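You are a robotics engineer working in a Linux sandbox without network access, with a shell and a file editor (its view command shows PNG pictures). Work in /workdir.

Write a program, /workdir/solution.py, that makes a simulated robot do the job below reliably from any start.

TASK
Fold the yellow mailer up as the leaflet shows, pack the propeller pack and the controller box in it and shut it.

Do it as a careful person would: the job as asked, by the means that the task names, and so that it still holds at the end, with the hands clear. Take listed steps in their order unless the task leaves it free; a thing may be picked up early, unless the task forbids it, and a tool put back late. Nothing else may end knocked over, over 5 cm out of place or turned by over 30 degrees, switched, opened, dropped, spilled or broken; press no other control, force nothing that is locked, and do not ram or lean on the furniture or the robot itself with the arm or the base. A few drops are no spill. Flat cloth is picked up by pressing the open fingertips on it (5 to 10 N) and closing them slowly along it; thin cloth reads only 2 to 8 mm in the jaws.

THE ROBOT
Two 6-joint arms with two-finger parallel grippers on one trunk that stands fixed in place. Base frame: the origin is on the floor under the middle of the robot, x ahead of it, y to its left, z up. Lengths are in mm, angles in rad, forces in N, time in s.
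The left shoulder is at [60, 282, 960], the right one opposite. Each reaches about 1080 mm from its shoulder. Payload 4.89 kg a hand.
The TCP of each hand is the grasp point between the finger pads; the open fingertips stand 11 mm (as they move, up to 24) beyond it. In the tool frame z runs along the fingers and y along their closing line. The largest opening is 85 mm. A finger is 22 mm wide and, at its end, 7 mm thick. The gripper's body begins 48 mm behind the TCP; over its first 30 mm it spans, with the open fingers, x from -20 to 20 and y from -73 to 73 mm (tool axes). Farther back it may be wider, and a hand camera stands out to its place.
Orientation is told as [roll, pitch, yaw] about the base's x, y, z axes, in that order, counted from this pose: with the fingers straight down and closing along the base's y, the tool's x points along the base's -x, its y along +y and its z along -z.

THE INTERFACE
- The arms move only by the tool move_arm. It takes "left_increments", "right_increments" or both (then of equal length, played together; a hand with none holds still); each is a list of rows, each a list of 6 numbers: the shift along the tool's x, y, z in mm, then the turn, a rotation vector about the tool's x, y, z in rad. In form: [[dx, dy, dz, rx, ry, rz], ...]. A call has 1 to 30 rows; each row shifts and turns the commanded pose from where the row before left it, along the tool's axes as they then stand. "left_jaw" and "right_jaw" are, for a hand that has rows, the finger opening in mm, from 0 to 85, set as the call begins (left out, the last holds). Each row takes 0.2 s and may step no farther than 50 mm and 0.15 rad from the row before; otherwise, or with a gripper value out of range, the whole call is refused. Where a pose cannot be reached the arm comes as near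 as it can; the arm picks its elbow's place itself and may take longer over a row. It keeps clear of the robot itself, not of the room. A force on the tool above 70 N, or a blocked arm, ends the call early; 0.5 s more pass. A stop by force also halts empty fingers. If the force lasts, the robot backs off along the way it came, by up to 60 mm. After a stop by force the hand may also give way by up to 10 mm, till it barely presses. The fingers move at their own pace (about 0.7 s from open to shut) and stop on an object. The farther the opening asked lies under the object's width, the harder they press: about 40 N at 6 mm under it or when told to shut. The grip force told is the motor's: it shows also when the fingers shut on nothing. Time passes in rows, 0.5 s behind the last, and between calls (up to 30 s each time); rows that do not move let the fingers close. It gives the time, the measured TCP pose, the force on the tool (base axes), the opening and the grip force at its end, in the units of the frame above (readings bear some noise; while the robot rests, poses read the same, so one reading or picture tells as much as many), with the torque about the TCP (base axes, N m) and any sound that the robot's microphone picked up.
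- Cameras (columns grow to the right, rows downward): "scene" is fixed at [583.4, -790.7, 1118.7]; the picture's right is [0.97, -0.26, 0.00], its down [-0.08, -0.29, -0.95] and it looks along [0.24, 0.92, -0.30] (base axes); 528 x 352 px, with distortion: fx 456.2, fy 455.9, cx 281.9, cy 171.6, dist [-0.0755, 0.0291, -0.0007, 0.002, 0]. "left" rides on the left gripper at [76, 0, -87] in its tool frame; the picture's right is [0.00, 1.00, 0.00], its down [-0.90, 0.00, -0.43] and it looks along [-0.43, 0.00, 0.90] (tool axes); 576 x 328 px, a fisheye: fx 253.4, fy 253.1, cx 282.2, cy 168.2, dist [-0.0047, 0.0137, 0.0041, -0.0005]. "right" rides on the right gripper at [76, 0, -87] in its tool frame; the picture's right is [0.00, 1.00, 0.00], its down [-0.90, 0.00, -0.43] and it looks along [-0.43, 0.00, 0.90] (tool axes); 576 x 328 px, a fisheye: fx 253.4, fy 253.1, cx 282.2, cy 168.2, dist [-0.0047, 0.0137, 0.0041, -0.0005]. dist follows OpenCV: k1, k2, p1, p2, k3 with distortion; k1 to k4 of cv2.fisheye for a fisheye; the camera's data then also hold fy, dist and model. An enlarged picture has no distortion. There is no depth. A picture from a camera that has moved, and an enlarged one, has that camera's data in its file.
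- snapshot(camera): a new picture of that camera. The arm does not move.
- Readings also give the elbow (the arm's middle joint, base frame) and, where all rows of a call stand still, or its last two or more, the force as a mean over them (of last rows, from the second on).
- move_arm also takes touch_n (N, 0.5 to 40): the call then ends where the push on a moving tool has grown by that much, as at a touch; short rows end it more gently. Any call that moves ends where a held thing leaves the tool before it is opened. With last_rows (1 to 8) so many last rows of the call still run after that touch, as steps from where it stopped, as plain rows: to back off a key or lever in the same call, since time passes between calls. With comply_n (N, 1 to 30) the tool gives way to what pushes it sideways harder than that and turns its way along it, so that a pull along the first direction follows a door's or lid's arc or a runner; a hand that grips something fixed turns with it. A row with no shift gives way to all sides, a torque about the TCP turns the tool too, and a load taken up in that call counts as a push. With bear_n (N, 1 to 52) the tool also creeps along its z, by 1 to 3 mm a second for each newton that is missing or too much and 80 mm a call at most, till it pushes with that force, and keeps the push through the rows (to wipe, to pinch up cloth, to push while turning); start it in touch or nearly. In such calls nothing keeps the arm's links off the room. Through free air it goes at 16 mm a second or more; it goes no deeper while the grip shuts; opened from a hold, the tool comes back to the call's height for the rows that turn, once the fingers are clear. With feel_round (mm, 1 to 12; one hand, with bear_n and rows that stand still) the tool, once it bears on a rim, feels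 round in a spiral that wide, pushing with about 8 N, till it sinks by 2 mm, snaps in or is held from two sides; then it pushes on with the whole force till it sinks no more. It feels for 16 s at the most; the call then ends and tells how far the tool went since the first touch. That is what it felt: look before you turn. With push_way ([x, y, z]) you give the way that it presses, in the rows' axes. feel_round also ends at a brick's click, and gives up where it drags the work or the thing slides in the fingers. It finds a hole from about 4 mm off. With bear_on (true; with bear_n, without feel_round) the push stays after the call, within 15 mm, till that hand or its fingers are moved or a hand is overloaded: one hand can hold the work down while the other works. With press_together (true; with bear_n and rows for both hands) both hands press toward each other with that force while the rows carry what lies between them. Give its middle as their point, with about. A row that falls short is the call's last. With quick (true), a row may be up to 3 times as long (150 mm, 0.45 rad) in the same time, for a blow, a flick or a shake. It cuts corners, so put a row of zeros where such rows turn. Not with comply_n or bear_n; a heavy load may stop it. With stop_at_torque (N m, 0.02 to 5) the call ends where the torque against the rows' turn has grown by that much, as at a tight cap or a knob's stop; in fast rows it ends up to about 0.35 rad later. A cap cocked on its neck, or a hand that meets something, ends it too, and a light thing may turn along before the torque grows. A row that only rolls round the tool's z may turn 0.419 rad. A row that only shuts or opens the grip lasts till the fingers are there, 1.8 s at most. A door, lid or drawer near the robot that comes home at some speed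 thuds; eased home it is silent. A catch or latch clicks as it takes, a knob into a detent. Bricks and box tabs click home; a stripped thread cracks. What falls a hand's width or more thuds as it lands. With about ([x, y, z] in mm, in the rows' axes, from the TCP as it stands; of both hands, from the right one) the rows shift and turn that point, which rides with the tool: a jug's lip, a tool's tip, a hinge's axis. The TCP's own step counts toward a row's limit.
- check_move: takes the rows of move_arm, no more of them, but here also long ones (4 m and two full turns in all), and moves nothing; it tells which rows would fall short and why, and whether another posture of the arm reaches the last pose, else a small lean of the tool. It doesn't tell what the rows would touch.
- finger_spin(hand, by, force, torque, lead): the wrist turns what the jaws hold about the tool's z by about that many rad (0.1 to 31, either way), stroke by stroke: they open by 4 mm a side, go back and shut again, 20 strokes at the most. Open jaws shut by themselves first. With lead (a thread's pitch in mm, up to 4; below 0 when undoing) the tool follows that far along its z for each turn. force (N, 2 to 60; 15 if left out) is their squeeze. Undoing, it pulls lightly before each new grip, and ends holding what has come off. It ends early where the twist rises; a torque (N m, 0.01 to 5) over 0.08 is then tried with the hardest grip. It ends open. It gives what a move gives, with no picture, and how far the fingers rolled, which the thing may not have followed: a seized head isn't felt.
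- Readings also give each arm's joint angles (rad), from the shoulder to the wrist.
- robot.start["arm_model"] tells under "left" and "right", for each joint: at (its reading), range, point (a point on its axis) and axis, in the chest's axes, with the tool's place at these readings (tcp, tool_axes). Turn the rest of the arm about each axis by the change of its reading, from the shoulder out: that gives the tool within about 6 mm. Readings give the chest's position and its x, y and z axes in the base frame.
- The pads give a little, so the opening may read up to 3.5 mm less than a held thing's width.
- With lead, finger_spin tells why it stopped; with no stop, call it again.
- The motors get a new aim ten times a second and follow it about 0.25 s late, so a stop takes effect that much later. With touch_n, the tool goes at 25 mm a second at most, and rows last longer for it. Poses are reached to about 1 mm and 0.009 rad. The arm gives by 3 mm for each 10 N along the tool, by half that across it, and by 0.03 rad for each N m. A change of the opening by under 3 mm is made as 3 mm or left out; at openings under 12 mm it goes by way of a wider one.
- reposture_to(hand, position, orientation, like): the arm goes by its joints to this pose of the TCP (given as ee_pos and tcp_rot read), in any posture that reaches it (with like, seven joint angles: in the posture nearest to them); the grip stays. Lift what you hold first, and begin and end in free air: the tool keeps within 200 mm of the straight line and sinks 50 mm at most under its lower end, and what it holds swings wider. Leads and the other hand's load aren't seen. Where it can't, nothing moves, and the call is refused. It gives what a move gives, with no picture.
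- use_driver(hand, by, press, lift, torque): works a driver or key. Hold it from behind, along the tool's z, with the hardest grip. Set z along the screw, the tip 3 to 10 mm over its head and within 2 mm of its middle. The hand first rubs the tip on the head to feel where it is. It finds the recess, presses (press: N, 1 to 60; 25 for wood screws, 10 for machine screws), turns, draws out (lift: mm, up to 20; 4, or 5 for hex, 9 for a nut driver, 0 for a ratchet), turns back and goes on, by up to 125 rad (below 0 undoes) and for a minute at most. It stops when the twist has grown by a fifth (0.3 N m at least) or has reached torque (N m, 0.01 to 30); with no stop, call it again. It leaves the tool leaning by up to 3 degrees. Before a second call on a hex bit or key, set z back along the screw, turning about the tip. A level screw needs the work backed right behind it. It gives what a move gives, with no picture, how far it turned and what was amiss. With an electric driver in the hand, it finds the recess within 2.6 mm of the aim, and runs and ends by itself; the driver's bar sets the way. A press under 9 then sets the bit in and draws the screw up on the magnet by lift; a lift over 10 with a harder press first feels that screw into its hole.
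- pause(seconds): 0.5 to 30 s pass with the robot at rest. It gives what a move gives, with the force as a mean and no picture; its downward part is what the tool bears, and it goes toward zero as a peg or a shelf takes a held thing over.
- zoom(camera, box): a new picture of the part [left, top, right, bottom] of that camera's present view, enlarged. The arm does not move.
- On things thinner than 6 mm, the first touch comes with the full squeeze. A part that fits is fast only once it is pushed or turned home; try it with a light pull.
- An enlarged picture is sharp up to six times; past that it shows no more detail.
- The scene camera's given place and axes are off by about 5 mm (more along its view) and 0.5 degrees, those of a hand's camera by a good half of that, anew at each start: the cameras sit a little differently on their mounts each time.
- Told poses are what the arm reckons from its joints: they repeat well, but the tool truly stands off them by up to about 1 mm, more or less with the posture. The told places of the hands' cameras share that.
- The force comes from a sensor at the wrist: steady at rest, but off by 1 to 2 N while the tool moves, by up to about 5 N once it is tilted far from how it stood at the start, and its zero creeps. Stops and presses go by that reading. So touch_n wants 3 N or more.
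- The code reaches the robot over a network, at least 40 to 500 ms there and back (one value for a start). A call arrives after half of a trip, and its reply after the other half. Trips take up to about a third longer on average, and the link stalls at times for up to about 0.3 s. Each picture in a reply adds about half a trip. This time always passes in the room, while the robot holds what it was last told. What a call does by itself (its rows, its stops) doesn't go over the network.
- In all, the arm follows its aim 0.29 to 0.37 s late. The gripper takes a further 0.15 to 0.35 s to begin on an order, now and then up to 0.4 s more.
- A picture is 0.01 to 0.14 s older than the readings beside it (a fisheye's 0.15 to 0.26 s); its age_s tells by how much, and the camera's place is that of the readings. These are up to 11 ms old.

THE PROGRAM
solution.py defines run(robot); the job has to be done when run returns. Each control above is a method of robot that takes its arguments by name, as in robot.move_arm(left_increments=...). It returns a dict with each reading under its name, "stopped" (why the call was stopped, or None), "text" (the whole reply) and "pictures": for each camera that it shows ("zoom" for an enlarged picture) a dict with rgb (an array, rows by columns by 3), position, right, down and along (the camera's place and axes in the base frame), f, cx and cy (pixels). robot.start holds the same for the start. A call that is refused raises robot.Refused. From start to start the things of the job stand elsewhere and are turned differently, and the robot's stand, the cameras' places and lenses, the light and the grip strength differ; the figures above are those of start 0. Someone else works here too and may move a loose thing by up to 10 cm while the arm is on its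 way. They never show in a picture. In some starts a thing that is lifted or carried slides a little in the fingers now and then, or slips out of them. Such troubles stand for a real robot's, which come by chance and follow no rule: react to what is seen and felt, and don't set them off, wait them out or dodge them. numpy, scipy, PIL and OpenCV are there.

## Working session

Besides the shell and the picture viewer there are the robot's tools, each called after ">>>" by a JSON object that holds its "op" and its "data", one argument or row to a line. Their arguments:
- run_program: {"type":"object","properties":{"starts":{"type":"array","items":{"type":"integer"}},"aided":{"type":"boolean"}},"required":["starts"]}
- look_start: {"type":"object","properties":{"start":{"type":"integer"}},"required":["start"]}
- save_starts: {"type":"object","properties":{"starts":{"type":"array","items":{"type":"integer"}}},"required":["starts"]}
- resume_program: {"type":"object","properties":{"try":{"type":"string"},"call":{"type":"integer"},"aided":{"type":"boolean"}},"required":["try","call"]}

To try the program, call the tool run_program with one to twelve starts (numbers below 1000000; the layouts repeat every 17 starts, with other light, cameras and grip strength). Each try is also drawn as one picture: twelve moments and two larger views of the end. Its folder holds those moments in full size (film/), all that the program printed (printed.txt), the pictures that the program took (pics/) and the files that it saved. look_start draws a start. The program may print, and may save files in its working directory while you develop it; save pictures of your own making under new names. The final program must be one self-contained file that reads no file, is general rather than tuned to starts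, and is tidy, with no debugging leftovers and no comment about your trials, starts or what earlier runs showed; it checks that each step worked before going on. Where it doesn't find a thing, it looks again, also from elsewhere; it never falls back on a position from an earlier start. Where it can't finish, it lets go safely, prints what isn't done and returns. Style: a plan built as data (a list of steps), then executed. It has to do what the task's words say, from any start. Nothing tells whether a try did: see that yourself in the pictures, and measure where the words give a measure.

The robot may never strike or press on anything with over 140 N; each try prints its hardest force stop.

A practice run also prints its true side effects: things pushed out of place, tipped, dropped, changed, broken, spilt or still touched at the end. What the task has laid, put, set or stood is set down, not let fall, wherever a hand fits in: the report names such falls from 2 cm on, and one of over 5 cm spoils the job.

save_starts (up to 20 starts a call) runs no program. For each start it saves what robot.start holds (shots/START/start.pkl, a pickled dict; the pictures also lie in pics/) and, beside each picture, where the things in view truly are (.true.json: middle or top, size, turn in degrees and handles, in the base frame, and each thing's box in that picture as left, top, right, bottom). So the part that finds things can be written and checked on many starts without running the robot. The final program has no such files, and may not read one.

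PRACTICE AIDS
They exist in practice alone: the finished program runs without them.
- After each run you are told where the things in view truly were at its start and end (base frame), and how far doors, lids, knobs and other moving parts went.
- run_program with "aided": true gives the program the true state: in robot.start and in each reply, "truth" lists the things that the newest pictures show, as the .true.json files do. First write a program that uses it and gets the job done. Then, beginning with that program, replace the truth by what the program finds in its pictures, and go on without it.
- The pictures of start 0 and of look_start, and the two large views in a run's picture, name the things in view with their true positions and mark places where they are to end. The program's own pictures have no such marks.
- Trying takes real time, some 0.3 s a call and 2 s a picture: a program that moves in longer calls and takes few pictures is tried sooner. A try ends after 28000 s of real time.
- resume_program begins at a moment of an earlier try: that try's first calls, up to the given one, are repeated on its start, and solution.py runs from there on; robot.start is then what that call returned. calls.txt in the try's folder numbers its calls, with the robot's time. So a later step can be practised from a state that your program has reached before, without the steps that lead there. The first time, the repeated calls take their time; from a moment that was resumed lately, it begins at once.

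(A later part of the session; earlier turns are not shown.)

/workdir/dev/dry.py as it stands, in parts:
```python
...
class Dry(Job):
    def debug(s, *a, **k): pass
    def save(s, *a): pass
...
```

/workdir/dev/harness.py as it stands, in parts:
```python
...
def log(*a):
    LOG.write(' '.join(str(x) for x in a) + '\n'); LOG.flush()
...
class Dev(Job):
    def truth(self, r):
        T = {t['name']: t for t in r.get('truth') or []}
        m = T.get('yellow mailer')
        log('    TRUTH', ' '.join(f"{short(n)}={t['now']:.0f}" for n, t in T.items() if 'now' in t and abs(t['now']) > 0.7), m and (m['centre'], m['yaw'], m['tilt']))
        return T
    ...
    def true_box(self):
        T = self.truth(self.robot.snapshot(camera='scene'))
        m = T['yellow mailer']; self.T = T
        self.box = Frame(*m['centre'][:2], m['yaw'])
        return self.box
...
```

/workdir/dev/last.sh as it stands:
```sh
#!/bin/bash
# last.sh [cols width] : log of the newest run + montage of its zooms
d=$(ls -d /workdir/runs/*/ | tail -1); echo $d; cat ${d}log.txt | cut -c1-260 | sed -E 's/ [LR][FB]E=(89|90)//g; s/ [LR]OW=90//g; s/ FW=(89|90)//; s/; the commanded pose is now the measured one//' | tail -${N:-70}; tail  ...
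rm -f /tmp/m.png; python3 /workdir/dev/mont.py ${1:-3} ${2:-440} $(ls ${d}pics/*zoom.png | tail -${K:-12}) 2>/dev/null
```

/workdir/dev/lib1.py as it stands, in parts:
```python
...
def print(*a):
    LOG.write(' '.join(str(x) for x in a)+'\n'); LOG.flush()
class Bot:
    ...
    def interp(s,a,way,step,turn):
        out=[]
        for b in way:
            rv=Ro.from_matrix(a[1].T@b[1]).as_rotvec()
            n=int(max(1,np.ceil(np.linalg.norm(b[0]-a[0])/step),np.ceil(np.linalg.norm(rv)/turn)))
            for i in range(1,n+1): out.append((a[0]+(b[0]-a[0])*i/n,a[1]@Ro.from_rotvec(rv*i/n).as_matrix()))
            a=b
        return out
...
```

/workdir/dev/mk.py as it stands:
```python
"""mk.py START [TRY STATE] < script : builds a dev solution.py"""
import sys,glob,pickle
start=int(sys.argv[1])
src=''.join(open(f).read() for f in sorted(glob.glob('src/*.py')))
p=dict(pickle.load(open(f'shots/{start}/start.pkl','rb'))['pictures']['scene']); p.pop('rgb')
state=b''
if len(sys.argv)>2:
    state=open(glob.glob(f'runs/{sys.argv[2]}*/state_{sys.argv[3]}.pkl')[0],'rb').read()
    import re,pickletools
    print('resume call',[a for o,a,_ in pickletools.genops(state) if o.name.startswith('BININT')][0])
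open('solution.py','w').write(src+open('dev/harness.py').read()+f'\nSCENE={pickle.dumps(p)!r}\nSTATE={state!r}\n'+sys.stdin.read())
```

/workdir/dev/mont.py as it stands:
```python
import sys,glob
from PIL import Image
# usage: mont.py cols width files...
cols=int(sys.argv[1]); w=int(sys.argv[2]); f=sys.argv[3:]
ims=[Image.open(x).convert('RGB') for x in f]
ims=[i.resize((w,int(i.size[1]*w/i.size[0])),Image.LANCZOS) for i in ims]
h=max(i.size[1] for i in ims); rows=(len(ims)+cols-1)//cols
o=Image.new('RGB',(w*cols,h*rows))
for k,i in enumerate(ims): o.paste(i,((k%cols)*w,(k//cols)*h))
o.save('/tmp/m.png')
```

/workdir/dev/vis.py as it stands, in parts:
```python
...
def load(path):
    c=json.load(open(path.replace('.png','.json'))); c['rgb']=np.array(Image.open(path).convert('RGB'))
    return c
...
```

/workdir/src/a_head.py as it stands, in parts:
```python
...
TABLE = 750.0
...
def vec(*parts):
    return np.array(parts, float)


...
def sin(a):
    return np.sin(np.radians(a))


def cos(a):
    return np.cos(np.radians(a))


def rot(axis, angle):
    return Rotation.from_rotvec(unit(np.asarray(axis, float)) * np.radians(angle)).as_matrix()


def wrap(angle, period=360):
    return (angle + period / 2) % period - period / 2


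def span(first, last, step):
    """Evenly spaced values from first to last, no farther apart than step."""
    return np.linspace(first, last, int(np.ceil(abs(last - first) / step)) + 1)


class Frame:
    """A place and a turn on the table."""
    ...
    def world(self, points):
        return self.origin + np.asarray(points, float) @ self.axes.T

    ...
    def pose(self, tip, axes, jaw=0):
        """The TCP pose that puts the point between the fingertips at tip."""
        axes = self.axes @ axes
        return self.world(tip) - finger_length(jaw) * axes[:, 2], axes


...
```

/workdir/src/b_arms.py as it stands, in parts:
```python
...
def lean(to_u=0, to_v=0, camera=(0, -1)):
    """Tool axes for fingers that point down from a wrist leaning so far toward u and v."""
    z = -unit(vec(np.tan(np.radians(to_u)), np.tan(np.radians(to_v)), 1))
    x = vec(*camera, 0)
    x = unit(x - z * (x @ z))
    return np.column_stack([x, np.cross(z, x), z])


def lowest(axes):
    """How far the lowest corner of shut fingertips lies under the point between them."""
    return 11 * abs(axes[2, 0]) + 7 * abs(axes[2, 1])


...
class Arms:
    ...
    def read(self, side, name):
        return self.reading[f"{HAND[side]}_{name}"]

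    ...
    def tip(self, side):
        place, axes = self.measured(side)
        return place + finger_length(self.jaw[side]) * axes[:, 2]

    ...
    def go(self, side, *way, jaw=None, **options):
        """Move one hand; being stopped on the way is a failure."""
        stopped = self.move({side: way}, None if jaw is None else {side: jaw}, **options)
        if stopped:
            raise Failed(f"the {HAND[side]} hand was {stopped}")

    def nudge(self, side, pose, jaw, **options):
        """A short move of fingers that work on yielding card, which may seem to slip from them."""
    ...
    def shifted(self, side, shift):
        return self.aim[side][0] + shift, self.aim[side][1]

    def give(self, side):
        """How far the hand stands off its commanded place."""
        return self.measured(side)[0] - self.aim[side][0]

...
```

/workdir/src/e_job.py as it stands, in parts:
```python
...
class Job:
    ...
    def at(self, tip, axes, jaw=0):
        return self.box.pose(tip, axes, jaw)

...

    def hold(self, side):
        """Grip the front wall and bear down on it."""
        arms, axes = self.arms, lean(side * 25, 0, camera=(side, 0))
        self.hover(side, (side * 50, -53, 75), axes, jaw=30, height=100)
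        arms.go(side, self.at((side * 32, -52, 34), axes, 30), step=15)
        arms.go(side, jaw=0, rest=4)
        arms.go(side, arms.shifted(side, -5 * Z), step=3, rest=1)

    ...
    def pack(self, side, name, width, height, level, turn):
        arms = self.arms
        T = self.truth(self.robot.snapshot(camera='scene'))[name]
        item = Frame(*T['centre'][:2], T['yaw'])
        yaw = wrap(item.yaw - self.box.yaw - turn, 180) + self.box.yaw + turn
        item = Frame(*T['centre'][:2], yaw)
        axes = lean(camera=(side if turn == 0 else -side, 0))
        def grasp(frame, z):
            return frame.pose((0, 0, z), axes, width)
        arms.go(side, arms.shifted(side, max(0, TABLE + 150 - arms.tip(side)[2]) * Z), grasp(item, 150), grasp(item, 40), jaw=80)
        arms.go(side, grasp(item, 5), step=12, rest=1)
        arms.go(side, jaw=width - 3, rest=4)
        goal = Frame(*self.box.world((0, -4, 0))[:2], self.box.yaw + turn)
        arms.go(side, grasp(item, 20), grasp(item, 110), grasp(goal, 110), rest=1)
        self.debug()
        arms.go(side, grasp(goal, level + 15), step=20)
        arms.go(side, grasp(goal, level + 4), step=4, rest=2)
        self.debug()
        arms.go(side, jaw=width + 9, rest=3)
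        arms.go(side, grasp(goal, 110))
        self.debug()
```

View /tmp/m.png

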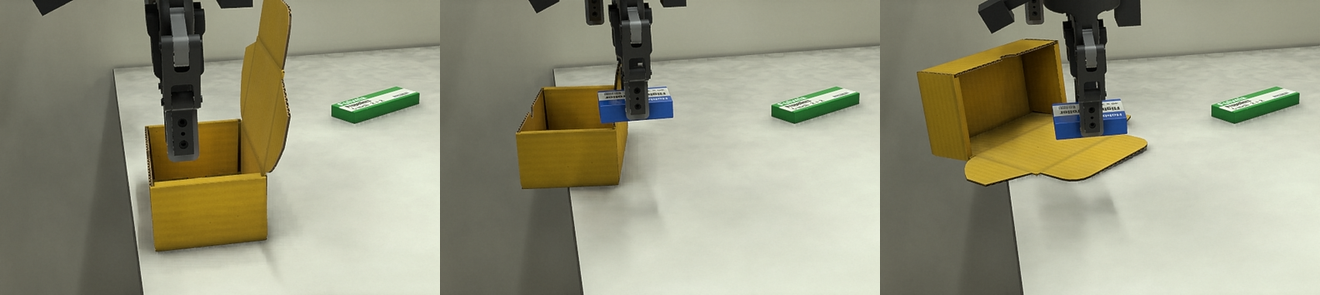

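```bash
cd /workdir
python3 - <<'E'
s=open('/workdir/src/e_job.py').read()
s=s.replace('''        arms.go(side, arms.shifted(side, max(0, TABLE + 150 - arms.tip(side)[2]) * Z), grasp(item, 150), grasp(item, 40), jaw=80)''','''        arms.go(side, grasp(item, 100), grasp(item, 40), jaw=80)''')
s=s.replace('''grasp(item, 20), grasp(item, 110), grasp(goal, 110), rest=1)''','''grasp(item, 20), grasp(item, 90), grasp(Frame(*self.box.world((side * 260, -4, 0))[:2], goal.yaw), 90), grasp(goal, 90), rest=1)''')
open('/workdir/src/e_job.py','w').write(s)
E
cat > /tmp/s.py <<'E'
def script(j):
    arms=j.arms
    j.pack(1,'controller box',52,18,3,90)
    arms.go(1,j.at((260,-30,150),lean()))
    j.pack(-1,'propeller pack',46,17,21,0)
    arms.go(-1,j.at((-260,-30,150),lean(camera=(-1,0))))
    j.true_box(); j.save('packed')
E
python3 dev/dry.py <<'E'
def script(j):
    arms=j.arms
    for u in (0,30):
      for t in range(0,111,10):
        a=rot(X,t)@lean(camera=(1,0))
        arms.go(1,j.at((u,68-30*sin(t),163+30*cos(t)),a))
        print(t,np.array(j.robot.q['right']).round(1)) if t in(0,60,110) else 0
E
python3 dev/mk.py 0 028 seated < /tmp/s.py
```

```text
edge 600 y 40
0 [ 0.4  0.8  0.   0.8  1.7  1.6 -1.1]
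60 [ 0.6  0.7  0.   1.7  3.4  2.1 -1.2]
110 [ 0.6  1.4  0.   1.2  4.5  2.2 -1.8]
0 [ 0.4  0.8  0.   0.9  1.7  1.6 -1.2]
60 [ 0.6  0.7  0.   1.7  3.4  2.1 -1.3]
110 [ 0.6  1.3  0.   1.3  4.6  2.1 -1.8]
 rows 70
edge 650 y 40
0 [ 0.4  1.   0.   0.5  1.5  1.6 -1.2]
60 [ 0.6  0.8  0.   1.5  3.3  2.1 -1.3]
110 [ 0.6  1.4  0.   1.   4.4  2.1 -1.8]
0 [ 0.4  0.9  0.   0.6  1.6  1.6 -1.2]
60 [ 0.5  0.8  0.   1.6  3.4  2.  -1.3]
110 [ 0.5  1.4  0.   1.1  4.5  2.1 -1.8]
 rows 70
resume call 150
```

>>> {"op": "resume_program", "data": {
  "try": "028_start0",
  "call": 150,
  "aided": true
}}

```text
start 0: the program ran to its end; ended at 401 s after 27 calls; force stops 0; side effects: none; picture: runs/029_start0/film.png
truly, at the start (base frame, mm): yellow mailer middle [730.0, -10.0, 752.0], turned -122.0 degrees; propeller pack middle [948.0, 307.0, 758.0], turned 28.0 degrees; yellow mailer inside top [733.0, -12.0, 753.0], turned -122.0 degrees; controller box middle [778.0, -283.0, 759.0], turned 90.0 degrees; yellow mailer right inner wall middle [629.0, -170.0, 752.0], turned to -0.0 degrees (shut 90.0, open 0.0); yellow mailer right wall top middle [647.0, -141.0, 752.0], turned to -0.0 degrees (shut 90.0, open 0.0); yellow mailer right front ear middle [603.0, -57.0, 752.0], turned to -0.0 degrees (shut 90.0, open 0.0); yellow mailer right outer wall middle [666.0, -111.0, 752.0], turned to 0.0 degrees (shut 90.0, open 0.0); yellow mailer left front ear middle [718.0, 125.0, 752.0], turned to -0.0 degrees (shut 90.0, open 0.0); yellow mailer right back ear middle [741.0, -144.0, 752.0], turned to -0.0 degrees (shut 90.0, open 0.0); yellow mailer front wall middle [660.0, 34.0, 752.0], turned to -0.0 degrees (shut 90.0, open 0.0); yellow mailer left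 wall top middle [812.0, 121.0, 752.0], turned to -0.0 degrees (shut 90.0, open 0.0); yellow mailer left inner wall middle [830.0, 150.0, 752.0], turned to -0.0 degrees (shut 90.0, open 0.0); yellow mailer left outer wall middle [794.0, 92.0, 752.0], turned to 0.0 degrees (shut 90.0, open 0.0); yellow mailer right lid wing middle [815.0, -182.0, 752.0], turned to -0.0 degrees (shut 90.0, open 0.0)
truly, at the end (base frame, mm): yellow mailer middle [673.0, 37.0, 751.0], turned -92.0 degrees; propeller pack middle [928.0, 319.0, 758.0], turned 24.0 degrees; yellow mailer inside top [677.0, 37.0, 753.0], turned -92.0 degrees; controller box middle [670.0, 36.0, 762.0], turned 178.0 degrees; yellow mailer left lid wing middle [737.0, 135.0, 864.0], turned to 0.3 degrees (shut 90.0, open 0.0); yellow mailer right lid wing middle [731.0, -65.0, 864.0], turned to -0.0 degrees (shut 90.0, open 0.0); yellow mailer left wall top middle [676.0, 122.0, 814.0], turned to 94.6 degrees (shut 90.0, open 0.0); yellow mailer right wall top middle [670.0, -49.0, 814.0], turned to 94.8 degrees (shut 90.0, open 0.0); yellow mailer left outer wall middle [676.0, 125.0, 783.0], turned to 89.6 degrees (shut 90.0, open 0.0); yellow mailer right outer wall middle [670.0, -52.0, 783.0], turned to 89.6 degrees (shut 90.0, open 0.0); yellow mailer left front ear middle [647.0, 123.0, 782.0], turned to 89.4 degrees (shut 90.0, open 0.0); yellow mailer left inner wall middle [676.0, 118.0, 783.0], turned to 84.8 degrees (shut 90.0, open 0.0); yellow mailer right inner wall middle [671.0, -45.0, 783.0], turned to 84.6 degrees (shut 90.0, open 0.0); yellow mailer left back ear middle [705.0, 121.0, 782.0], turned to 89.4 degrees (shut 90.0, open 0.0); yellow mailer right back ear middle [700.0, -49.0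, 782.0], turned to 89.4 degrees (shut 90.0, open 0.0); yellow mailer tuck flap middle [748.0, 34.0, 940.0], turned to 1.1 degrees (shut 90.0, open 0.0)
truly, parts that move: yellow mailer right inner wall turns from 90 (shut) to 0 (open) degrees: -0 at the start, -0 to 103.1 on the way, 84.6 at the end; yellow mailer right wall top turns from 90 (shut) to 0 (open) degrees: -0 at the start, -0 to 94.8 on the way, 94.8 at the end; yellow mailer right front ear turns from 90 (shut) to 0 (open) degrees: -0 at the start, -0 to -0 on the way, -0 at the end; yellow mailer right outer wall turns from 90 (shut) to 0 (open) degrees: 0 at the start, 0 to 89.7 on the way, 89.6 at the end; yellow mailer left front ear turns from 90 (shut) to 0 (open) degrees: -0 at the start, -0 to 89.5 on the way, 89.4 at the end; yellow mailer right back ear turns from 90 (shut) to 0 (open) degrees: -0 at the start, -0 to 89.5 on the way, 89.4 at the end; yellow mailer front wall turns from 90 (shut) to 0 (open) degrees: -0 at the start, -0 to 89.5 on the way, 89.5 at the end; yellow mailer left wall top turns from 90 (shut) to 0 (open) degrees: -0 at the start, -0 to 94.6 on the way, 94.6 at the end
```

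```bash
cd /workdir && N=60 K=6 dev/last.sh 3 440
```

```text
/workdir/runs/029_start0/
    TRUTH RWT=95 LWT=95 RIW=85 LIW=85 TF=1 ([670.0, 37.0, 752.0], -92.0, 0)
  #152 349.2 R FL [-0.2, -0.6, -0.3] w0.0 FR [0.2, 0.6, 0.9] w79.6
  #153 351.1 R FL [-0.3, -0.4, -0.5] w0.0 FR [0.2, 0.5, 1.0] w80.1
  #154 353.8 R FL [-0.4, -0.5, -0.5] w0.0 FR [-0.2, 0.7, 1.1] w51.2
  #155 360.2 R FL [-0.7, -0.2, -0.3] w0.0 FR [-0.4, 0.2, -0.3] w51.2
    TRUTH LID=-10 BW=89 RWT=95 LWT=95 RIW=85 TF=1 LIW=85 ([670.0, 37.0, 752.0], -92.0, 0)
    tips [array([-229.8,  -30. ,  149.9]), array([ 1.1, -3.3, 88.9])]
  #157 362.6 R FL [-0.8, -0.1, -0.5] w0.0 FR [-0.4, 0.9, 1.0] w51.2
  #158 364.7 R FL [-0.7, -0.2, -0.3] w0.0 FR [-1.3, 0.6, 2.2] w51.2
    TRUTH BW=89 RIW=85 LIW=85 RWT=95 LWT=95 LID=-10 ([670.0, 37.0, 751.0], -92.0, 0)
    tips [array([-229.8,  -30. ,  149.9]), array([ 1.2, -3.5,  6.7])]
  #160 367.5 R FL [-0.8, -0.3, -0.2] w0.0 FR [0.1, 0.8, 0.4] w61.5
  #161 369.2 R FL [-0.4, -0.1, -0.1] w0.0 FR [-0.5, -0.4, -0.5] w61.5
    TRUTH LID=-10 TF=1 RWT=95 LWT=95 BW=89 RIW=85 LIW=85 ([670.0, 37.0, 751.0], -92.0, 0)
    tips [array([-229.8,  -30. ,  149.9]), array([  0.9,  -3.3, 112. ])]
  #163 373.2 R FL [-0.6, -0.3, -0.3] w0.0 FR [-0.5, 0.5, 0.3] w61.5
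    TRUTH LWT=95 LIW=85 RWT=95 RIW=85 TF=1 ([670.0, 37.0, 751.0], -92.0, 0)
  #165 379.0 L FL [-0.1, -1.0, -1.2] w80.1 FR [-0.5, 0.6, 0.6] w61.5
  #166 380.8 L FL [-2.0, -1.0, 4.4] w80.8 FR [-0.8, 0.3, 0.4] w61.5
  #167 383.5 L FL [-2.0, 1.3, 3.9] w45.6 FR [-1.0, 0.2, 0.2] w61.5
  #168 388.4 L FL [-1.0, -0.2, -1.1] w42.8 FR [-0.4, 0.9, 0.9] w61.5
    TRUTH LID=-10 BW=89 LWT=95 RWT=95 TF=1 LIW=85 RIW=85 ([670.0, 37.0, 751.0], -92.0, 0)
    tips [array([ 0.4, -3.8, 88.6]), array([259.9, -29.5, 154.8])]
  #170 390.6 L FL [-0.1, -1.1, 0.3] w42.8 FR [0.1, 0.8, 0.5] w61.5
  #171 392.6 L FL [-1.1, -0.2, -0.4] w42.8 FR [-0.2, 0.8, 0.5] w61.5
    TRUTH BW=89 LIW=85 RIW=85 LWT=95 RWT=95 LID=-10 ([670.0, 37.0, 753.0], -92.0, 1)
    tips [array([ 0.1, -3.8, 23.6]), array([259.8, -29.4, 154.9])]
  #173 395.5 L FL [-1.1, -0.2, -0.5] w54.7 FR [-0.3, 0.8, 0.5] w61.5
  #174 397.2 L FL [-1.1, -0.5, -0.7] w54.7 FR [0.1, 1.0, 0.8] w61.5
    TRUTH LID=-10 TF=1 LWT=95 RWT=95 BW=89 LIW=85 RIW=85 ([673.0, 37.0, 751.0], -92.0, 0)
    tips [array([  0.4,  -3.6, 110.5]), array([259.8, -29.4, 154.8])]
  #176 400.2 L FL [-0.2, -0.3, -1.4] w54.7 FR [-0.1, 1.0, 0.7] w61.5
    TRUTH RWT=95 LWT=95 LIW=85 RIW=85 TF=1 ([673.0, 37.0, 751.0], -92.0, 0)
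SAVED packed at call 177
```

View /tmp/m.png

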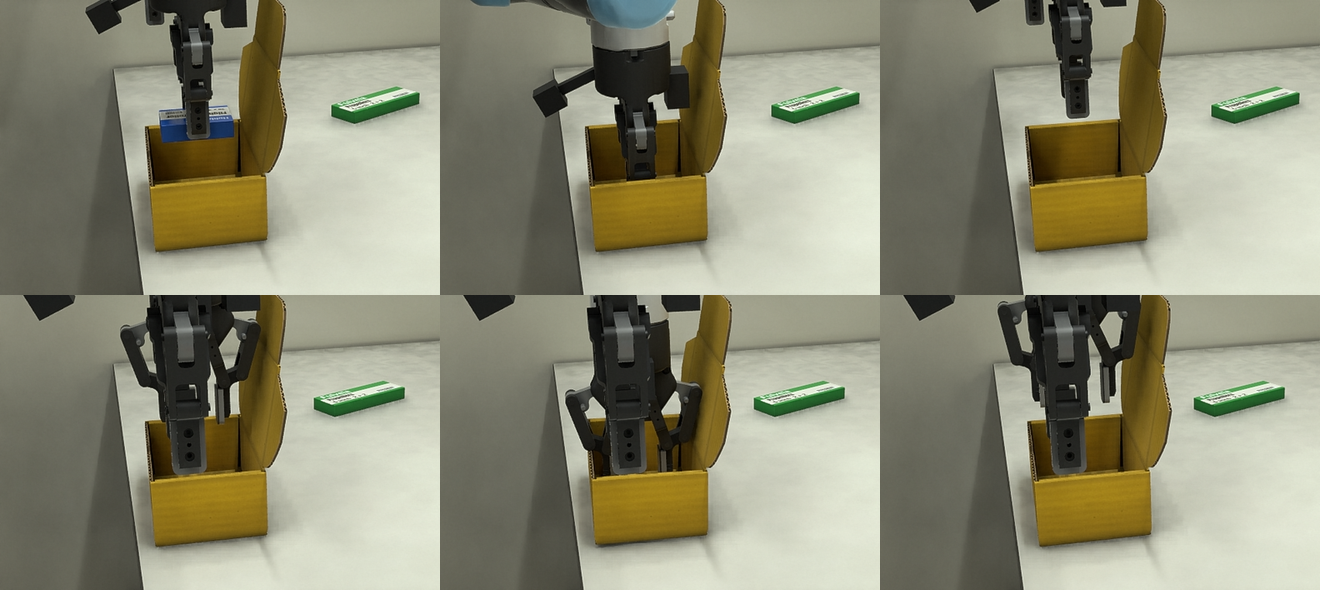

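```bash
cd /workdir && ls runs/029_start0/film runs/029_start0/pics | head -50; sed -n 163,170p runs/029_start0/calls.txt | cut -c1-300; python3 - <<'E'
import json,glob
d=json.load(open(glob.glob('shots/0/pics/*scene.true.json')[0]))
for t in (d if isinstance(d,list) else d['things']):
    if 'mailer' not in t['name']: print({k:t[k] for k in t if k!='box'})
E
```

```text
runs/029_start0/film:
00_313s.png
01_332s.png
02_332s.png
03_345s.png
04_345s.png
05_365s.png
06_365s.png
07_374s.png
08_396s.png
09_401s.png
10_401s.png
11_401s.png

runs/029_start0/pics:
190_scene.json
190_scene.png
191_scene.json
191_scene.png
196_zoom.json
196_zoom.png
200_zoom.json
200_zoom.png
203_zoom.json
203_zoom.png
205_scene.json
205_scene.png
210_zoom.json
210_zoom.png
213_zoom.json
213_zoom.png
217_zoom.json
217_zoom.png
219_scene.json
219_scene.png
163 373.2 s move_arm
164 373.5 s snapshot
165 379.0 s move_arm
166 380.8 s move_arm
167 383.5 s move_arm
168 388.4 s move_arm
169 388.8 s zoom
170 390.6 s move_arm
{'name': 'propeller pack', 'centre': [948.0, 307.0, 758.0], 'size': [132.0, 46.0, 17.0], 'yaw': 28.0, 'tilt': 0, 'foot_top_z': [750.0, 767.0]}
{'name': 'controller box', 'centre': [778.0, -283.0, 759.0], 'size': [70.0, 52.0, 18.0], 'yaw': 90.0, 'tilt': 0, 'foot_top_z': [750.0, 768.0]}
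```

View /workdir/runs/029_start0/film.png

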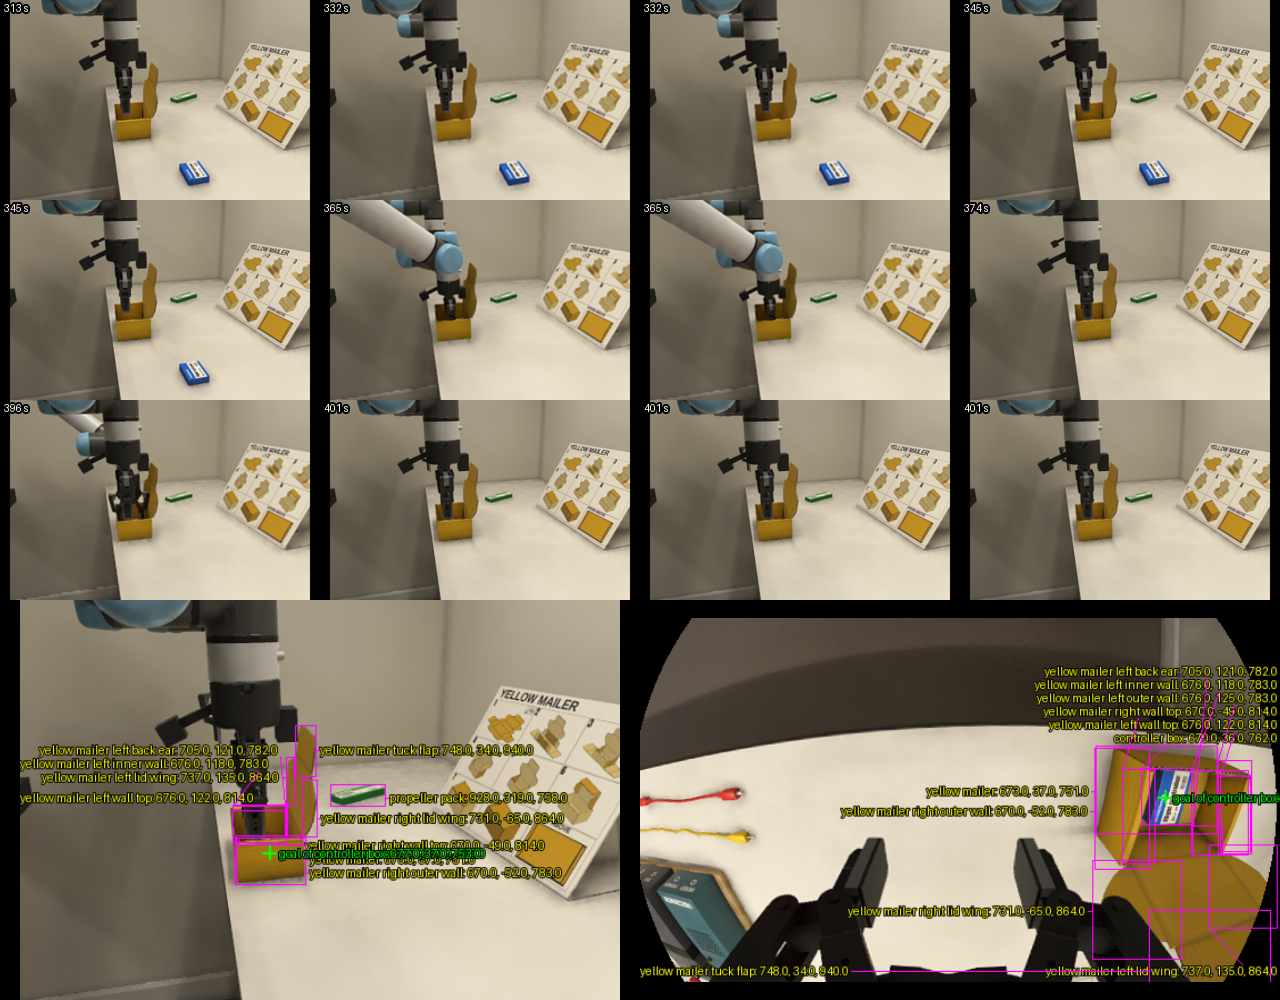

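```bash
cd /workdir && cat > /tmp/s.py <<'E'
def script(j):
    arms=j.arms; side=-1; width=46
    T = j.truth(j.robot.snapshot(camera='scene'))['propeller pack']
    item = Frame(*T['centre'][:2], -152)
    axes = lean(camera=(side, 0))
    def grasp(z): return item.pose((0, 0, z), axes, width)
    def show():
        T = {t['name']:t for t in j.robot.zoom(camera='scene', box=[240,90,390,200])['truth']}
        log('    give',arms.give(side),arms.read(side,'joint angles'),T['propeller pack']['centre'],T['propeller pack']['yaw'], arms.read(side,'gripper_force'))
    arms.go(side, grasp(100), grasp(40), jaw=80); show()
    arms.go(side, grasp(5), step=12, rest=1); show()
    arms.go(side, jaw=width - 3, rest=4); show()
    arms.go(side, grasp(20)); show()
    arms.go(side, grasp(90)); show()
E
python3 dev/mk.py 0 028 seated < /tmp/s.py
```

```text
resume call 150
```

>>> {"op": "resume_program", "data": {
  "try": "028_start0",
  "call": 150,
  "aided": true
}}

```text
start 0: the program ran to its end; ended at 361 s after 11 calls; force stops 0; side effects: post props is still touched; picture: runs/030_start0/film.png
truly, at the start (base frame, mm): yellow mailer middle [730.0, -10.0, 752.0], turned -122.0 degrees; propeller pack middle [948.0, 307.0, 758.0], turned 28.0 degrees; yellow mailer inside top [733.0, -12.0, 753.0], turned -122.0 degrees; controller box middle [778.0, -283.0, 759.0], turned 90.0 degrees; yellow mailer right inner wall middle [629.0, -170.0, 752.0], turned to -0.0 degrees (shut 90.0, open 0.0); yellow mailer right wall top middle [647.0, -141.0, 752.0], turned to -0.0 degrees (shut 90.0, open 0.0); yellow mailer right front ear middle [603.0, -57.0, 752.0], turned to -0.0 degrees (shut 90.0, open 0.0); yellow mailer right outer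 wall middle [666.0, -111.0, 752.0], turned to 0.0 degrees (shut 90.0, open 0.0); yellow mailer left front ear middle [718.0, 125.0, 752.0], turned to -0.0 degrees (shut 90.0, open 0.0); yellow mailer right back ear middle [741.0, -144.0, 752.0], turned to -0.0 degrees (shut 90.0, open 0.0); yellow mailer front wall middle [660.0, 34.0, 752.0], turned to -0.0 degrees (shut 90.0, open 0.0); yellow mailer left wall top middle [812.0, 121.0, 752.0], turned to -0.0 degrees (shut 90.0, open 0.0); yellow mailer left inner wall middle [830.0, 150.0, 752.0], turned to -0.0 degrees (shut 90.0, open 0.0); yellow mailer left outer wall middle [794.0, 92.0, 752.0], turned to 0.0 degrees (shut 90.0, open 0.0); yellow mailer right lid wing middle [815.0, -182.0, 752.0], turned to -0.0 degrees (shut 90.0, open 0.0)
truly, at the end (base frame, mm): yellow mailer middle [670.0, 37.0, 752.0], turned -92.0 degrees; propeller pack middle [948.0, 307.0, 843.0], turned 28.0 degrees; yellow mailer inside top [674.0, 37.0, 753.0], turned -92.0 degrees; controller box middle [778.0, -283.0, 759.0], turned 90.0 degrees; yellow mailer right lid wing middle [727.0, -65.0, 864.0], turned to -0.0 degrees (shut 90.0, open 0.0); yellow mailer right wall top middle [667.0, -48.0, 814.0], turned to 94.8 degrees (shut 90.0, open 0.0); yellow mailer right outer wall middle [667.0, -52.0, 783.0], turned to 89.6 degrees (shut 90.0, open 0.0); yellow mailer right inner wall middle [667.0, -44.0, 783.0], turned to 84.6 degrees (shut 90.0, open 0.0); yellow mailer right back ear middle [696.0, -49.0, 782.0], turned to 89.4 degrees (shut 90.0, open 0.0); yellow mailer tuck flap middle [744.0, 34.0, 940.0], turned to 1.1 degrees (shut 90.0, open 0.0); yellow mailer lid middle [731.0, 35.0, 864.0], turned to -9.5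 degrees (shut 90.0, open 0.0); yellow mailer front wall middle [618.0, 39.0, 783.0], turned to 89.5 degrees (shut 90.0, open 0.0); yellow mailer left lid wing middle [734.0, 135.0, 864.0], turned to 0.3 degrees (shut 90.0, open 0.0); yellow mailer back wall middle [722.0, 35.0, 783.0], turned to 89.4 degrees (shut 90.0, open 0.0); yellow mailer left back ear middle [702.0, 121.0, 782.0], turned to 89.4 degrees (shut 90.0, open 0.0); yellow mailer left wall top middle [673.0, 122.0, 814.0], turned to 94.6 degrees (shut 90.0, open 0.0)
truly, parts that move: yellow mailer right inner wall turns from 90 (shut) to 0 (open) degrees: -0 at the start, -0 to 84.6 on the way, 84.6 at the end; yellow mailer right wall top turns from 90 (shut) to 0 (open) degrees: -0 at the start, -0 to 94.8 on the way, 94.8 at the end; yellow mailer right front ear turns from 90 (shut) to 0 (open) degrees: -0 at the start, -0 to -0 on the way, -0 at the end; yellow mailer right outer wall turns from 90 (shut) to 0 (open) degrees: 0 at the start, 0 to 89.6 on the way, 89.6 at the end; yellow mailer left front ear turns from 90 (shut) to 0 (open) degrees: -0 at the start, -0 to 89.4 on the way, 89.4 at the end; yellow mailer right back ear turns from 90 (shut) to 0 (open) degrees: -0 at the start, -0 to 89.4 on the way, 89.4 at the end; yellow mailer front wall turns from 90 (shut) to 0 (open) degrees: -0 at the start, -0 to 89.5 on the way, 89.5 at the end; yellow mailer left wall top turns from 90 (shut) to 0 (open) degrees: -0 at the start, -0 to 94.6 on the way, 94.6 at the end
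```

```bash
cd /workdir && N=60 K=5 dev/last.sh 3 440
```

```text
/workdir/runs/030_start0/
    TRUTH RWT=95 LWT=95 RIW=85 LIW=85 TF=1 ([670.0, 37.0, 752.0], -92.0, 0)
  #152 350.8 L FL [-0.6, -1.2, -0.7] w79.6 FR [-0.5, 1.0, 0.3] w0.0
    give [ 0.1 -0.1 -0.3] [-0.023, 1.21, 0.0, 0.506, 1.716, 1.573, -2.67] [948.0, 307.0, 758.0] 28.0 0.2
  #154 353.2 L FL [-0.3, -0.3, 0.0] w79.6 FR [-0.7, 1.4, 0.3] w0.0
    give [-0.2 -0.3 -0.8] [-0.023, 1.237, 0.0, 0.541, 1.778, 1.573, -2.67] [948.0, 307.0, 758.0] 28.0 0.0
  #156 356.5 L FL [0.0, 0.0, -0.1] w45.6 FR [-0.4, 1.0, 0.4] w0.0
    give [-0.2 -0.3 -0.7] [-0.023, 1.237, 0.0, 0.541, 1.778, 1.573, -2.67] [948.0, 307.0, 759.0] 28.0 10.5
  #158 358.3 L FL [-0.3, -0.3, -1.5] w45.6 FR [-0.6, 0.7, 0.3] w0.0
    give [-0.4 -0.2 -0.5] [-0.023, 1.223, 0.0, 0.532, 1.756, 1.573, -2.67] [948.0, 307.0, 774.0] 28.0 11.0
  #160 360.3 L FL [-0.5, -0.3, -1.5] w45.6 FR [-0.1, 0.9, 0.0] w0.0
    give [-0.2 -0.2 -1.2] [-0.023, 1.183, 0.0, 0.436, 1.618, 1.573, -2.67] [948.0, 307.0, 843.0] 28.0 11.0
```

View /tmp/m.png

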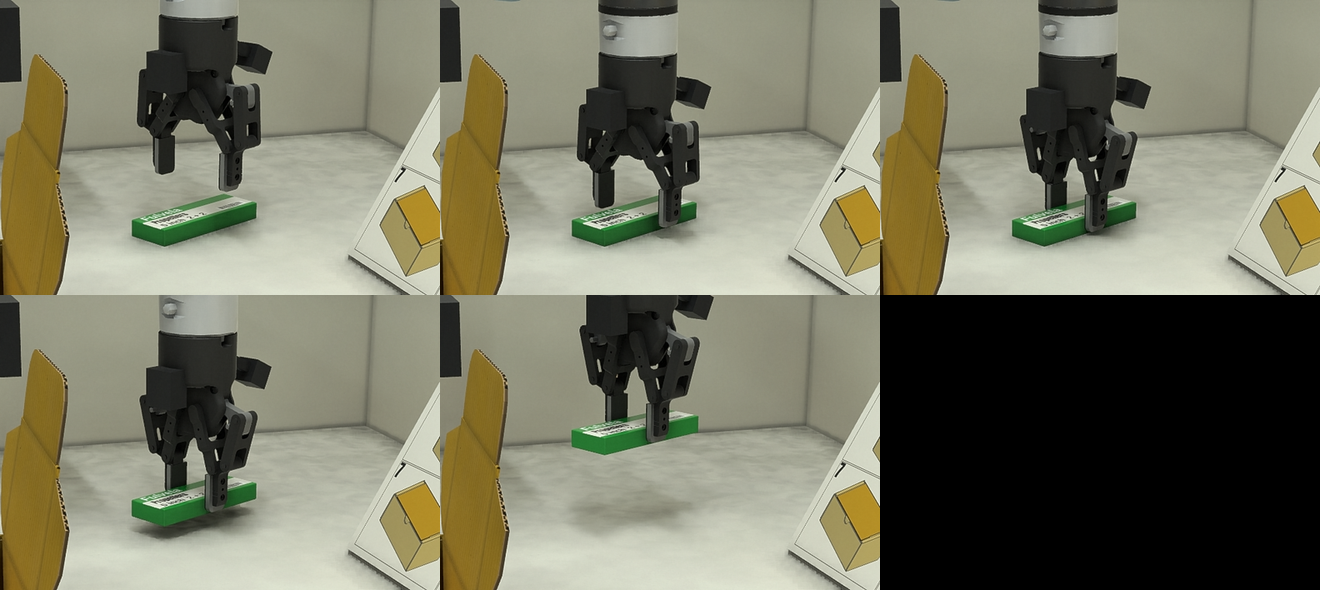

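```bash
cd /workdir
python3 - <<'E'
s=open('/workdir/src/b_arms.py').read()
s=s.replace('''def lowest(axes):
    """How far the lowest corner of shut fingertips lies under the point between them."""
    return 11 * abs(axes[2, 0]) + 7 * abs(axes[2, 1])
''','''def lowest(axes, normal=Z):
    """How far the foremost corner of shut fingertips stands out toward a face with this normal."""
    return 11 * abs(normal @ axes[:, 0]) + 7 * abs(normal @ axes[:, 1])
''')
open('/workdir/src/b_arms.py','w').write(s)
s=open('/workdir/src/e_job.py').read()
s=s.replace('''        arms.go(side, grasp(item, 5), step=12, rest=1)''','''        T = self.truth(self.robot.snapshot(camera='scene'))[name]
        item = Frame(*T['centre'][:2], item.yaw + wrap(T['yaw'] - item.yaw, 180))
        arms.go(side, grasp(item, 40))
        arms.go(side, grasp(item, 7), step=12, rest=1)''')
s=s.replace("(0, -4, 0))[:2]","(0, -5, 0))[:2]").replace("grasp(goal, level + 4)","grasp(goal, level + 6.5)").replace("jaw=width + 9","jaw=width + 7")
s=s.replace('''    def hold(self, side):''','''    def hold(self, side, z=34, jaw=30):''').replace('''axes, jaw=30, height=100)
        arms.go(side, self.at((side * 32, -52, 34), axes, 30), step=15)''','''axes, jaw=jaw, height=100)
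        arms.go(side, self.at((side * 32, -52, z), axes, jaw), step=15)''')
s+='''
    def on_lid(self, back, u, along, ahead=0):
        """A point of the lid when it leans back by so much from upright."""
        return vec(0, 52, 64.3) + rot(X, -back) @ vec(u, -ahead, along)

    def tuck(self, back=10):
        arms = self.arms
        crease = self.on_lid(back, 25, 99.7)
        def grip(a, r=30, jaw=3):
            turn = rot(X, a)
            return self.at(crease + r * turn[:, 2], turn @ lean(camera=(1, 0)), jaw)
        def push(a, jaw=60):
            turn, tilt = rot(X, a), rot(X, np.interp(a, (70, 135), (70, 40)))
            tip = crease + 38 * turn[:, 2] + 1.5 * turn[:, 1] - jaw / 2 * tilt[:, 1]
            return self.at(tip, tilt @ lean(camera=(1, 0)), jaw)
        arms.go(1, self.at((230, 0, 245), lean(camera=(1, 0))), grip(-back, 80, 60), jaw=60)
        arms.go(1, grip(-back), step=15)
        arms.go(1, jaw=0, rest=4)
        self.debug()
        arms.go(1, *[grip(a) for a in span(-back, 70, 5)])
        self.debug()
        arms.go(1, jaw=60, rest=4)
        arms.nudge(1, push(70), 60, step=10)
        arms.go(1, *[push(a) for a in span(70, 140, 6)], rest=8)
        self.debug()
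        arms.go(1, *[push(a) for a in span(140, 70, 14)])
        arms.go(1, arms.shifted(1, -70 * arms.aim[1][1][:, 2]))
        self.debug()

    def wing(self, side, back=10):
        arms = self.arms
        axes = rot(X, -back) @ lean(side * 55, 0, camera=(side, 0))
        def at(out, ahead, jaw=50, along=52):
            return self.at(self.on_lid(back, side * (77.3 + out + 6), along, ahead - jaw / 2), axes, jaw)
        def arc(a, r=32):
            return at(r * cos(a) + 1.5 * sin(a), r * sin(a) - 1.5 * cos(a) - np.interp(a, (80, 100), (7, 0)))
        arms.go(side, at(130, -30, along=110), at(32, -30), jaw=50)
        arms.go(side, *[arc(a) for a in span(0, 140, 8)], step=10)
        self.debug()
        arms.nudge(side, at(-30, 13.5, 15), 15, rest=12)
        self.debug()
        arms.go(side, jaw=50, rest=3)
        arms.nudge(side, at(-10, 30), 50, step=10)
        arms.go(side, at(40, 30, along=70), at(130, 30, along=110))
        self.debug()
'''
open('/workdir/src/e_job.py','w').write(s)
E
cat > /tmp/s.py <<'E'
def script(j):
    arms=j.arms
    j.pack(1,'controller box',52,18,3,90)
    arms.go(1,j.at((260,-30,150),lean()))
    j.pack(-1,'propeller pack',46,17,21,0)
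    arms.go(-1,j.at((-260,-30,150),lean(camera=(-1,0))))
    j.true_box(); j.save('packed')
    j.hold(-1,47,22); j.true_box(); j.save('held')
    j.tuck(); j.save('tuck')
    arms.go(1,j.at((230,0,220),lean(30,0,camera=(1,0))))
    j.wing(1); j.save('wing1')
E
sed '/j.pack/d' /tmp/s.py | python3 dev/dry.py; python3 dev/mk.py 0 028 seated < /tmp/s.py
```

```text
edge 600 y 40
right ['tuck:354'] err 0 elbow 0.31 sinw2 1.00 w3 1.42
right ['tuck:355'] err 0 elbow 0.41 sinw2 1.00 w3 1.20
 rows 179
edge 650 y 40
right ['tuck:354'] err 924 elbow 0.03 sinw2 0.99 w3 1.43
right ['tuck:355'] err 924 elbow 0.03 sinw2 0.99 w3 1.15
right ['tuck:356'] err 919 elbow 0.03 sinw2 0.99 w3 1.17
right ['tuck:358'] err 943 elbow 0.03 sinw2 0.87 w3 1.36
right ['tuck:360'] err 428 elbow 1.85 sinw2 0.87 w3 1.36
right ['nudge:157', 'tuck:361'] err 424 elbow 1.85 sinw2 0.87 w3 1.36
right ['tuck:362'] err 585 elbow 1.85 sinw2 0.87 w3 1.36
right ['tuck:364'] err 585 elbow 1.85 sinw2 0.87 w3 1.36
right ['tuck:365'] err 407 elbow 1.93 sinw2 0.84 w3 1.35
right [] err 849 elbow 2.15 sinw2 0.84 w3 1.63
right ['wing:375'] err 862 elbow 2.23 sinw2 0.57 w3 1.76
right ['wing:376'] err 787 elbow 2.24 sinw2 0.57 w3 1.58
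right ['nudge:157', 'wing:378'] err 746 elbow 2.26 sinw2 0.56 w3 1.44
right ['wing:380'] err 746 elbow 2.26 sinw2 0.57 w3 1.44
right ['nudge:157', 'wing:381'] err 752 elbow 2.28 sinw2 0.57 w3 1.48
right ['wing:382'] err 853 elbow 2.35 sinw2 0.57 w3 1.77
 rows 179
resume call 150
```

```bash
cd /workdir && python3 - <<'E'
s=open('/workdir/src/e_job.py').read()
s=s.replace('''        arms.go(1, self.at((230, 0, 245), lean(camera=(1, 0))), grip(-back, 80, 60), jaw=60)
        arms.go(1, grip(-back), step=15)
        arms.go(1, jaw=0, rest=4)
''','''        place, axes = grip(15, 32)
        place = place + 10 * self.box.axes[:, 1]
        arms.go(1, (place + 220 * self.box.axes[:, 0], axes), (place, axes), jaw=80)
        arms.nudge(1, grip(15, 32), 0, rest=5)
''').replace("span(-back, 70, 5)","span(15, 70, 5)").replace("def grip(a, r=30","def grip(a, r=32")
open('/workdir/src/e_job.py','w').write(s)
E
sed '/j.pack/d' /tmp/s.py | python3 dev/dry.py; python3 dev/mk.py 0 028 seated < /tmp/s.py
```

```text
edge 600 y 40
 rows 172
edge 650 y 40
 rows 172
resume call 150
```

>>> {"op": "resume_program", "data": {
  "try": "028_start0",
  "call": 150,
  "aided": true
}}

```text
start 0: the program ran to its end; ended at 464 s after 58 calls; force stops 0; side effects: mailer front is still touched; mailer flap is still touched; picture: runs/031_start0/film.png
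truly, at the start (base frame, mm): yellow mailer middle [730.0, -10.0, 752.0], turned -122.0 degrees; propeller pack middle [948.0, 307.0, 758.0], turned 28.0 degrees; yellow mailer inside top [733.0, -12.0, 753.0], turned -122.0 degrees; controller box middle [778.0, -283.0, 759.0], turned 90.0 degrees; yellow mailer right inner wall middle [629.0, -170.0, 752.0], turned to -0.0 degrees (shut 90.0, open 0.0); yellow mailer right wall top middle [647.0, -141.0, 752.0], turned to -0.0 degrees (shut 90.0, open 0.0); yellow mailer right front ear middle [603.0, -57.0, 752.0], turned to -0.0 degrees (shut 90.0, open 0.0); yellow mailer right outer wall middle [666.0, -111.0, 752.0], turned to 0.0 degrees (shut 90.0, open 0.0); yellow mailer left front ear middle [718.0, 125.0, 752.0], turned to -0.0 degrees (shut 90.0, open 0.0); yellow mailer right back ear middle [741.0, -144.0, 752.0], turned to -0.0 degrees (shut 90.0, open 0.0); yellow mailer front wall middle [660.0, 34.0, 752.0], turned to -0.0 degrees (shut 90.0, open 0.0); yellow mailer left wall top middle [812.0, 121.0, 752.0], turned to -0.0 degrees (shut 90.0, open 0.0); yellow mailer left inner wall middle [830.0, 150.0, 752.0], turned to -0.0 degrees (shut 90.0, open 0.0); yellow mailer left outer wall middle [794.0, 92.0, 752.0], turned to 0.0 degrees (shut 90.0, open 0.0); yellow mailer right lid wing middle [815.0, -182.0, 752.0], turned to -0.0 degrees (shut 90.0, open 0.0)
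truly, at the end (base frame, mm): yellow mailer middle [671.0, 35.0, 753.0], turned -93.0 degrees; propeller pack middle [666.0, 35.0, 781.0], turned 87.0 degrees; yellow mailer inside top [675.0, 35.0, 755.0], turned -93.0 degrees; controller box middle [666.0, 35.0, 764.0], turned 177.0 degrees; yellow mailer front wall middle [620.0, 38.0, 783.0], turned to 91.2 degrees (shut 90.0, open 0.0); yellow mailer left front ear middle [647.0, 122.0, 782.0], turned to 89.5 degrees (shut 90.0, open 0.0); yellow mailer left wall top middle [674.0, 121.0, 816.0], turned to 94.5 degrees (shut 90.0, open 0.0); yellow mailer left inner wall middle [674.0, 117.0, 785.0], turned to 84.8 degrees (shut 90.0, open 0.0); yellow mailer left outer wall middle [675.0, 124.0, 785.0], turned to 89.6 degrees (shut 90.0, open 0.0); yellow mailer lid middle [700.0, 34.0, 864.0], turned to 19.5 degrees (shut 90.0, open 0.0); yellow mailer tuck flap middle [653.0, 36.0, 907.0], turned to 73.7 degrees (shut 90.0, open 0.0); yellow mailer left lid wing middle [705.0, 134.0, 864.0], turned to 0.3 degrees (shut 90.0, open 0.0); yellow mailer back wall middle [721.0, 33.0, 787.0], turned to 91.2 degrees (shut 90.0, open 0.0); yellow mailer right wall top middle [665.0, -50.0, 816.0], turned to 94.7 degrees (shut 90.0, open 0.0); yellow mailer right inner wall middle [666.0, -46.0, 785.0], turned to 84.6 degrees (shut 90.0, open 0.0); yellow mailer right outer wall middle [666.0, -53.0, 785.0], turned to 89.6 degrees (shut 90.0, open 0.0)
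truly, parts that move: yellow mailer right inner wall turns from 90 (shut) to 0 (open) degrees: -0 at the start, -0 to 84.6 on the way, 84.6 at the end; yellow mailer right wall top turns from 90 (shut) to 0 (open) degrees: -0 at the start, -0 to 94.8 on the way, 94.7 at the end; yellow mailer right front ear turns from 90 (shut) to 0 (open) degrees: -0 at the start, -0 to -0 on the way, -0 at the end; yellow mailer right outer wall turns from 90 (shut) to 0 (open) degrees: 0 at the start, 0 to 89.6 on the way, 89.6 at the end; yellow mailer left front ear turns from 90 (shut) to 0 (open) degrees: -0 at the start, -0 to 89.5 on the way, 89.5 at the end; yellow mailer right back ear turns from 90 (shut) to 0 (open) degrees: -0 at the start, -0 to 89.5 on the way, 89.5 at the end; yellow mailer front wall turns from 90 (shut) to 0 (open) degrees: -0 at the start, -0 to 91.2 on the way, 91.2 at the end; yellow mailer left wall top turns from 90 (shut) to 0 (open) degrees: -0 at the start, -0 to 94.6 on the way, 94.5 at the end
```

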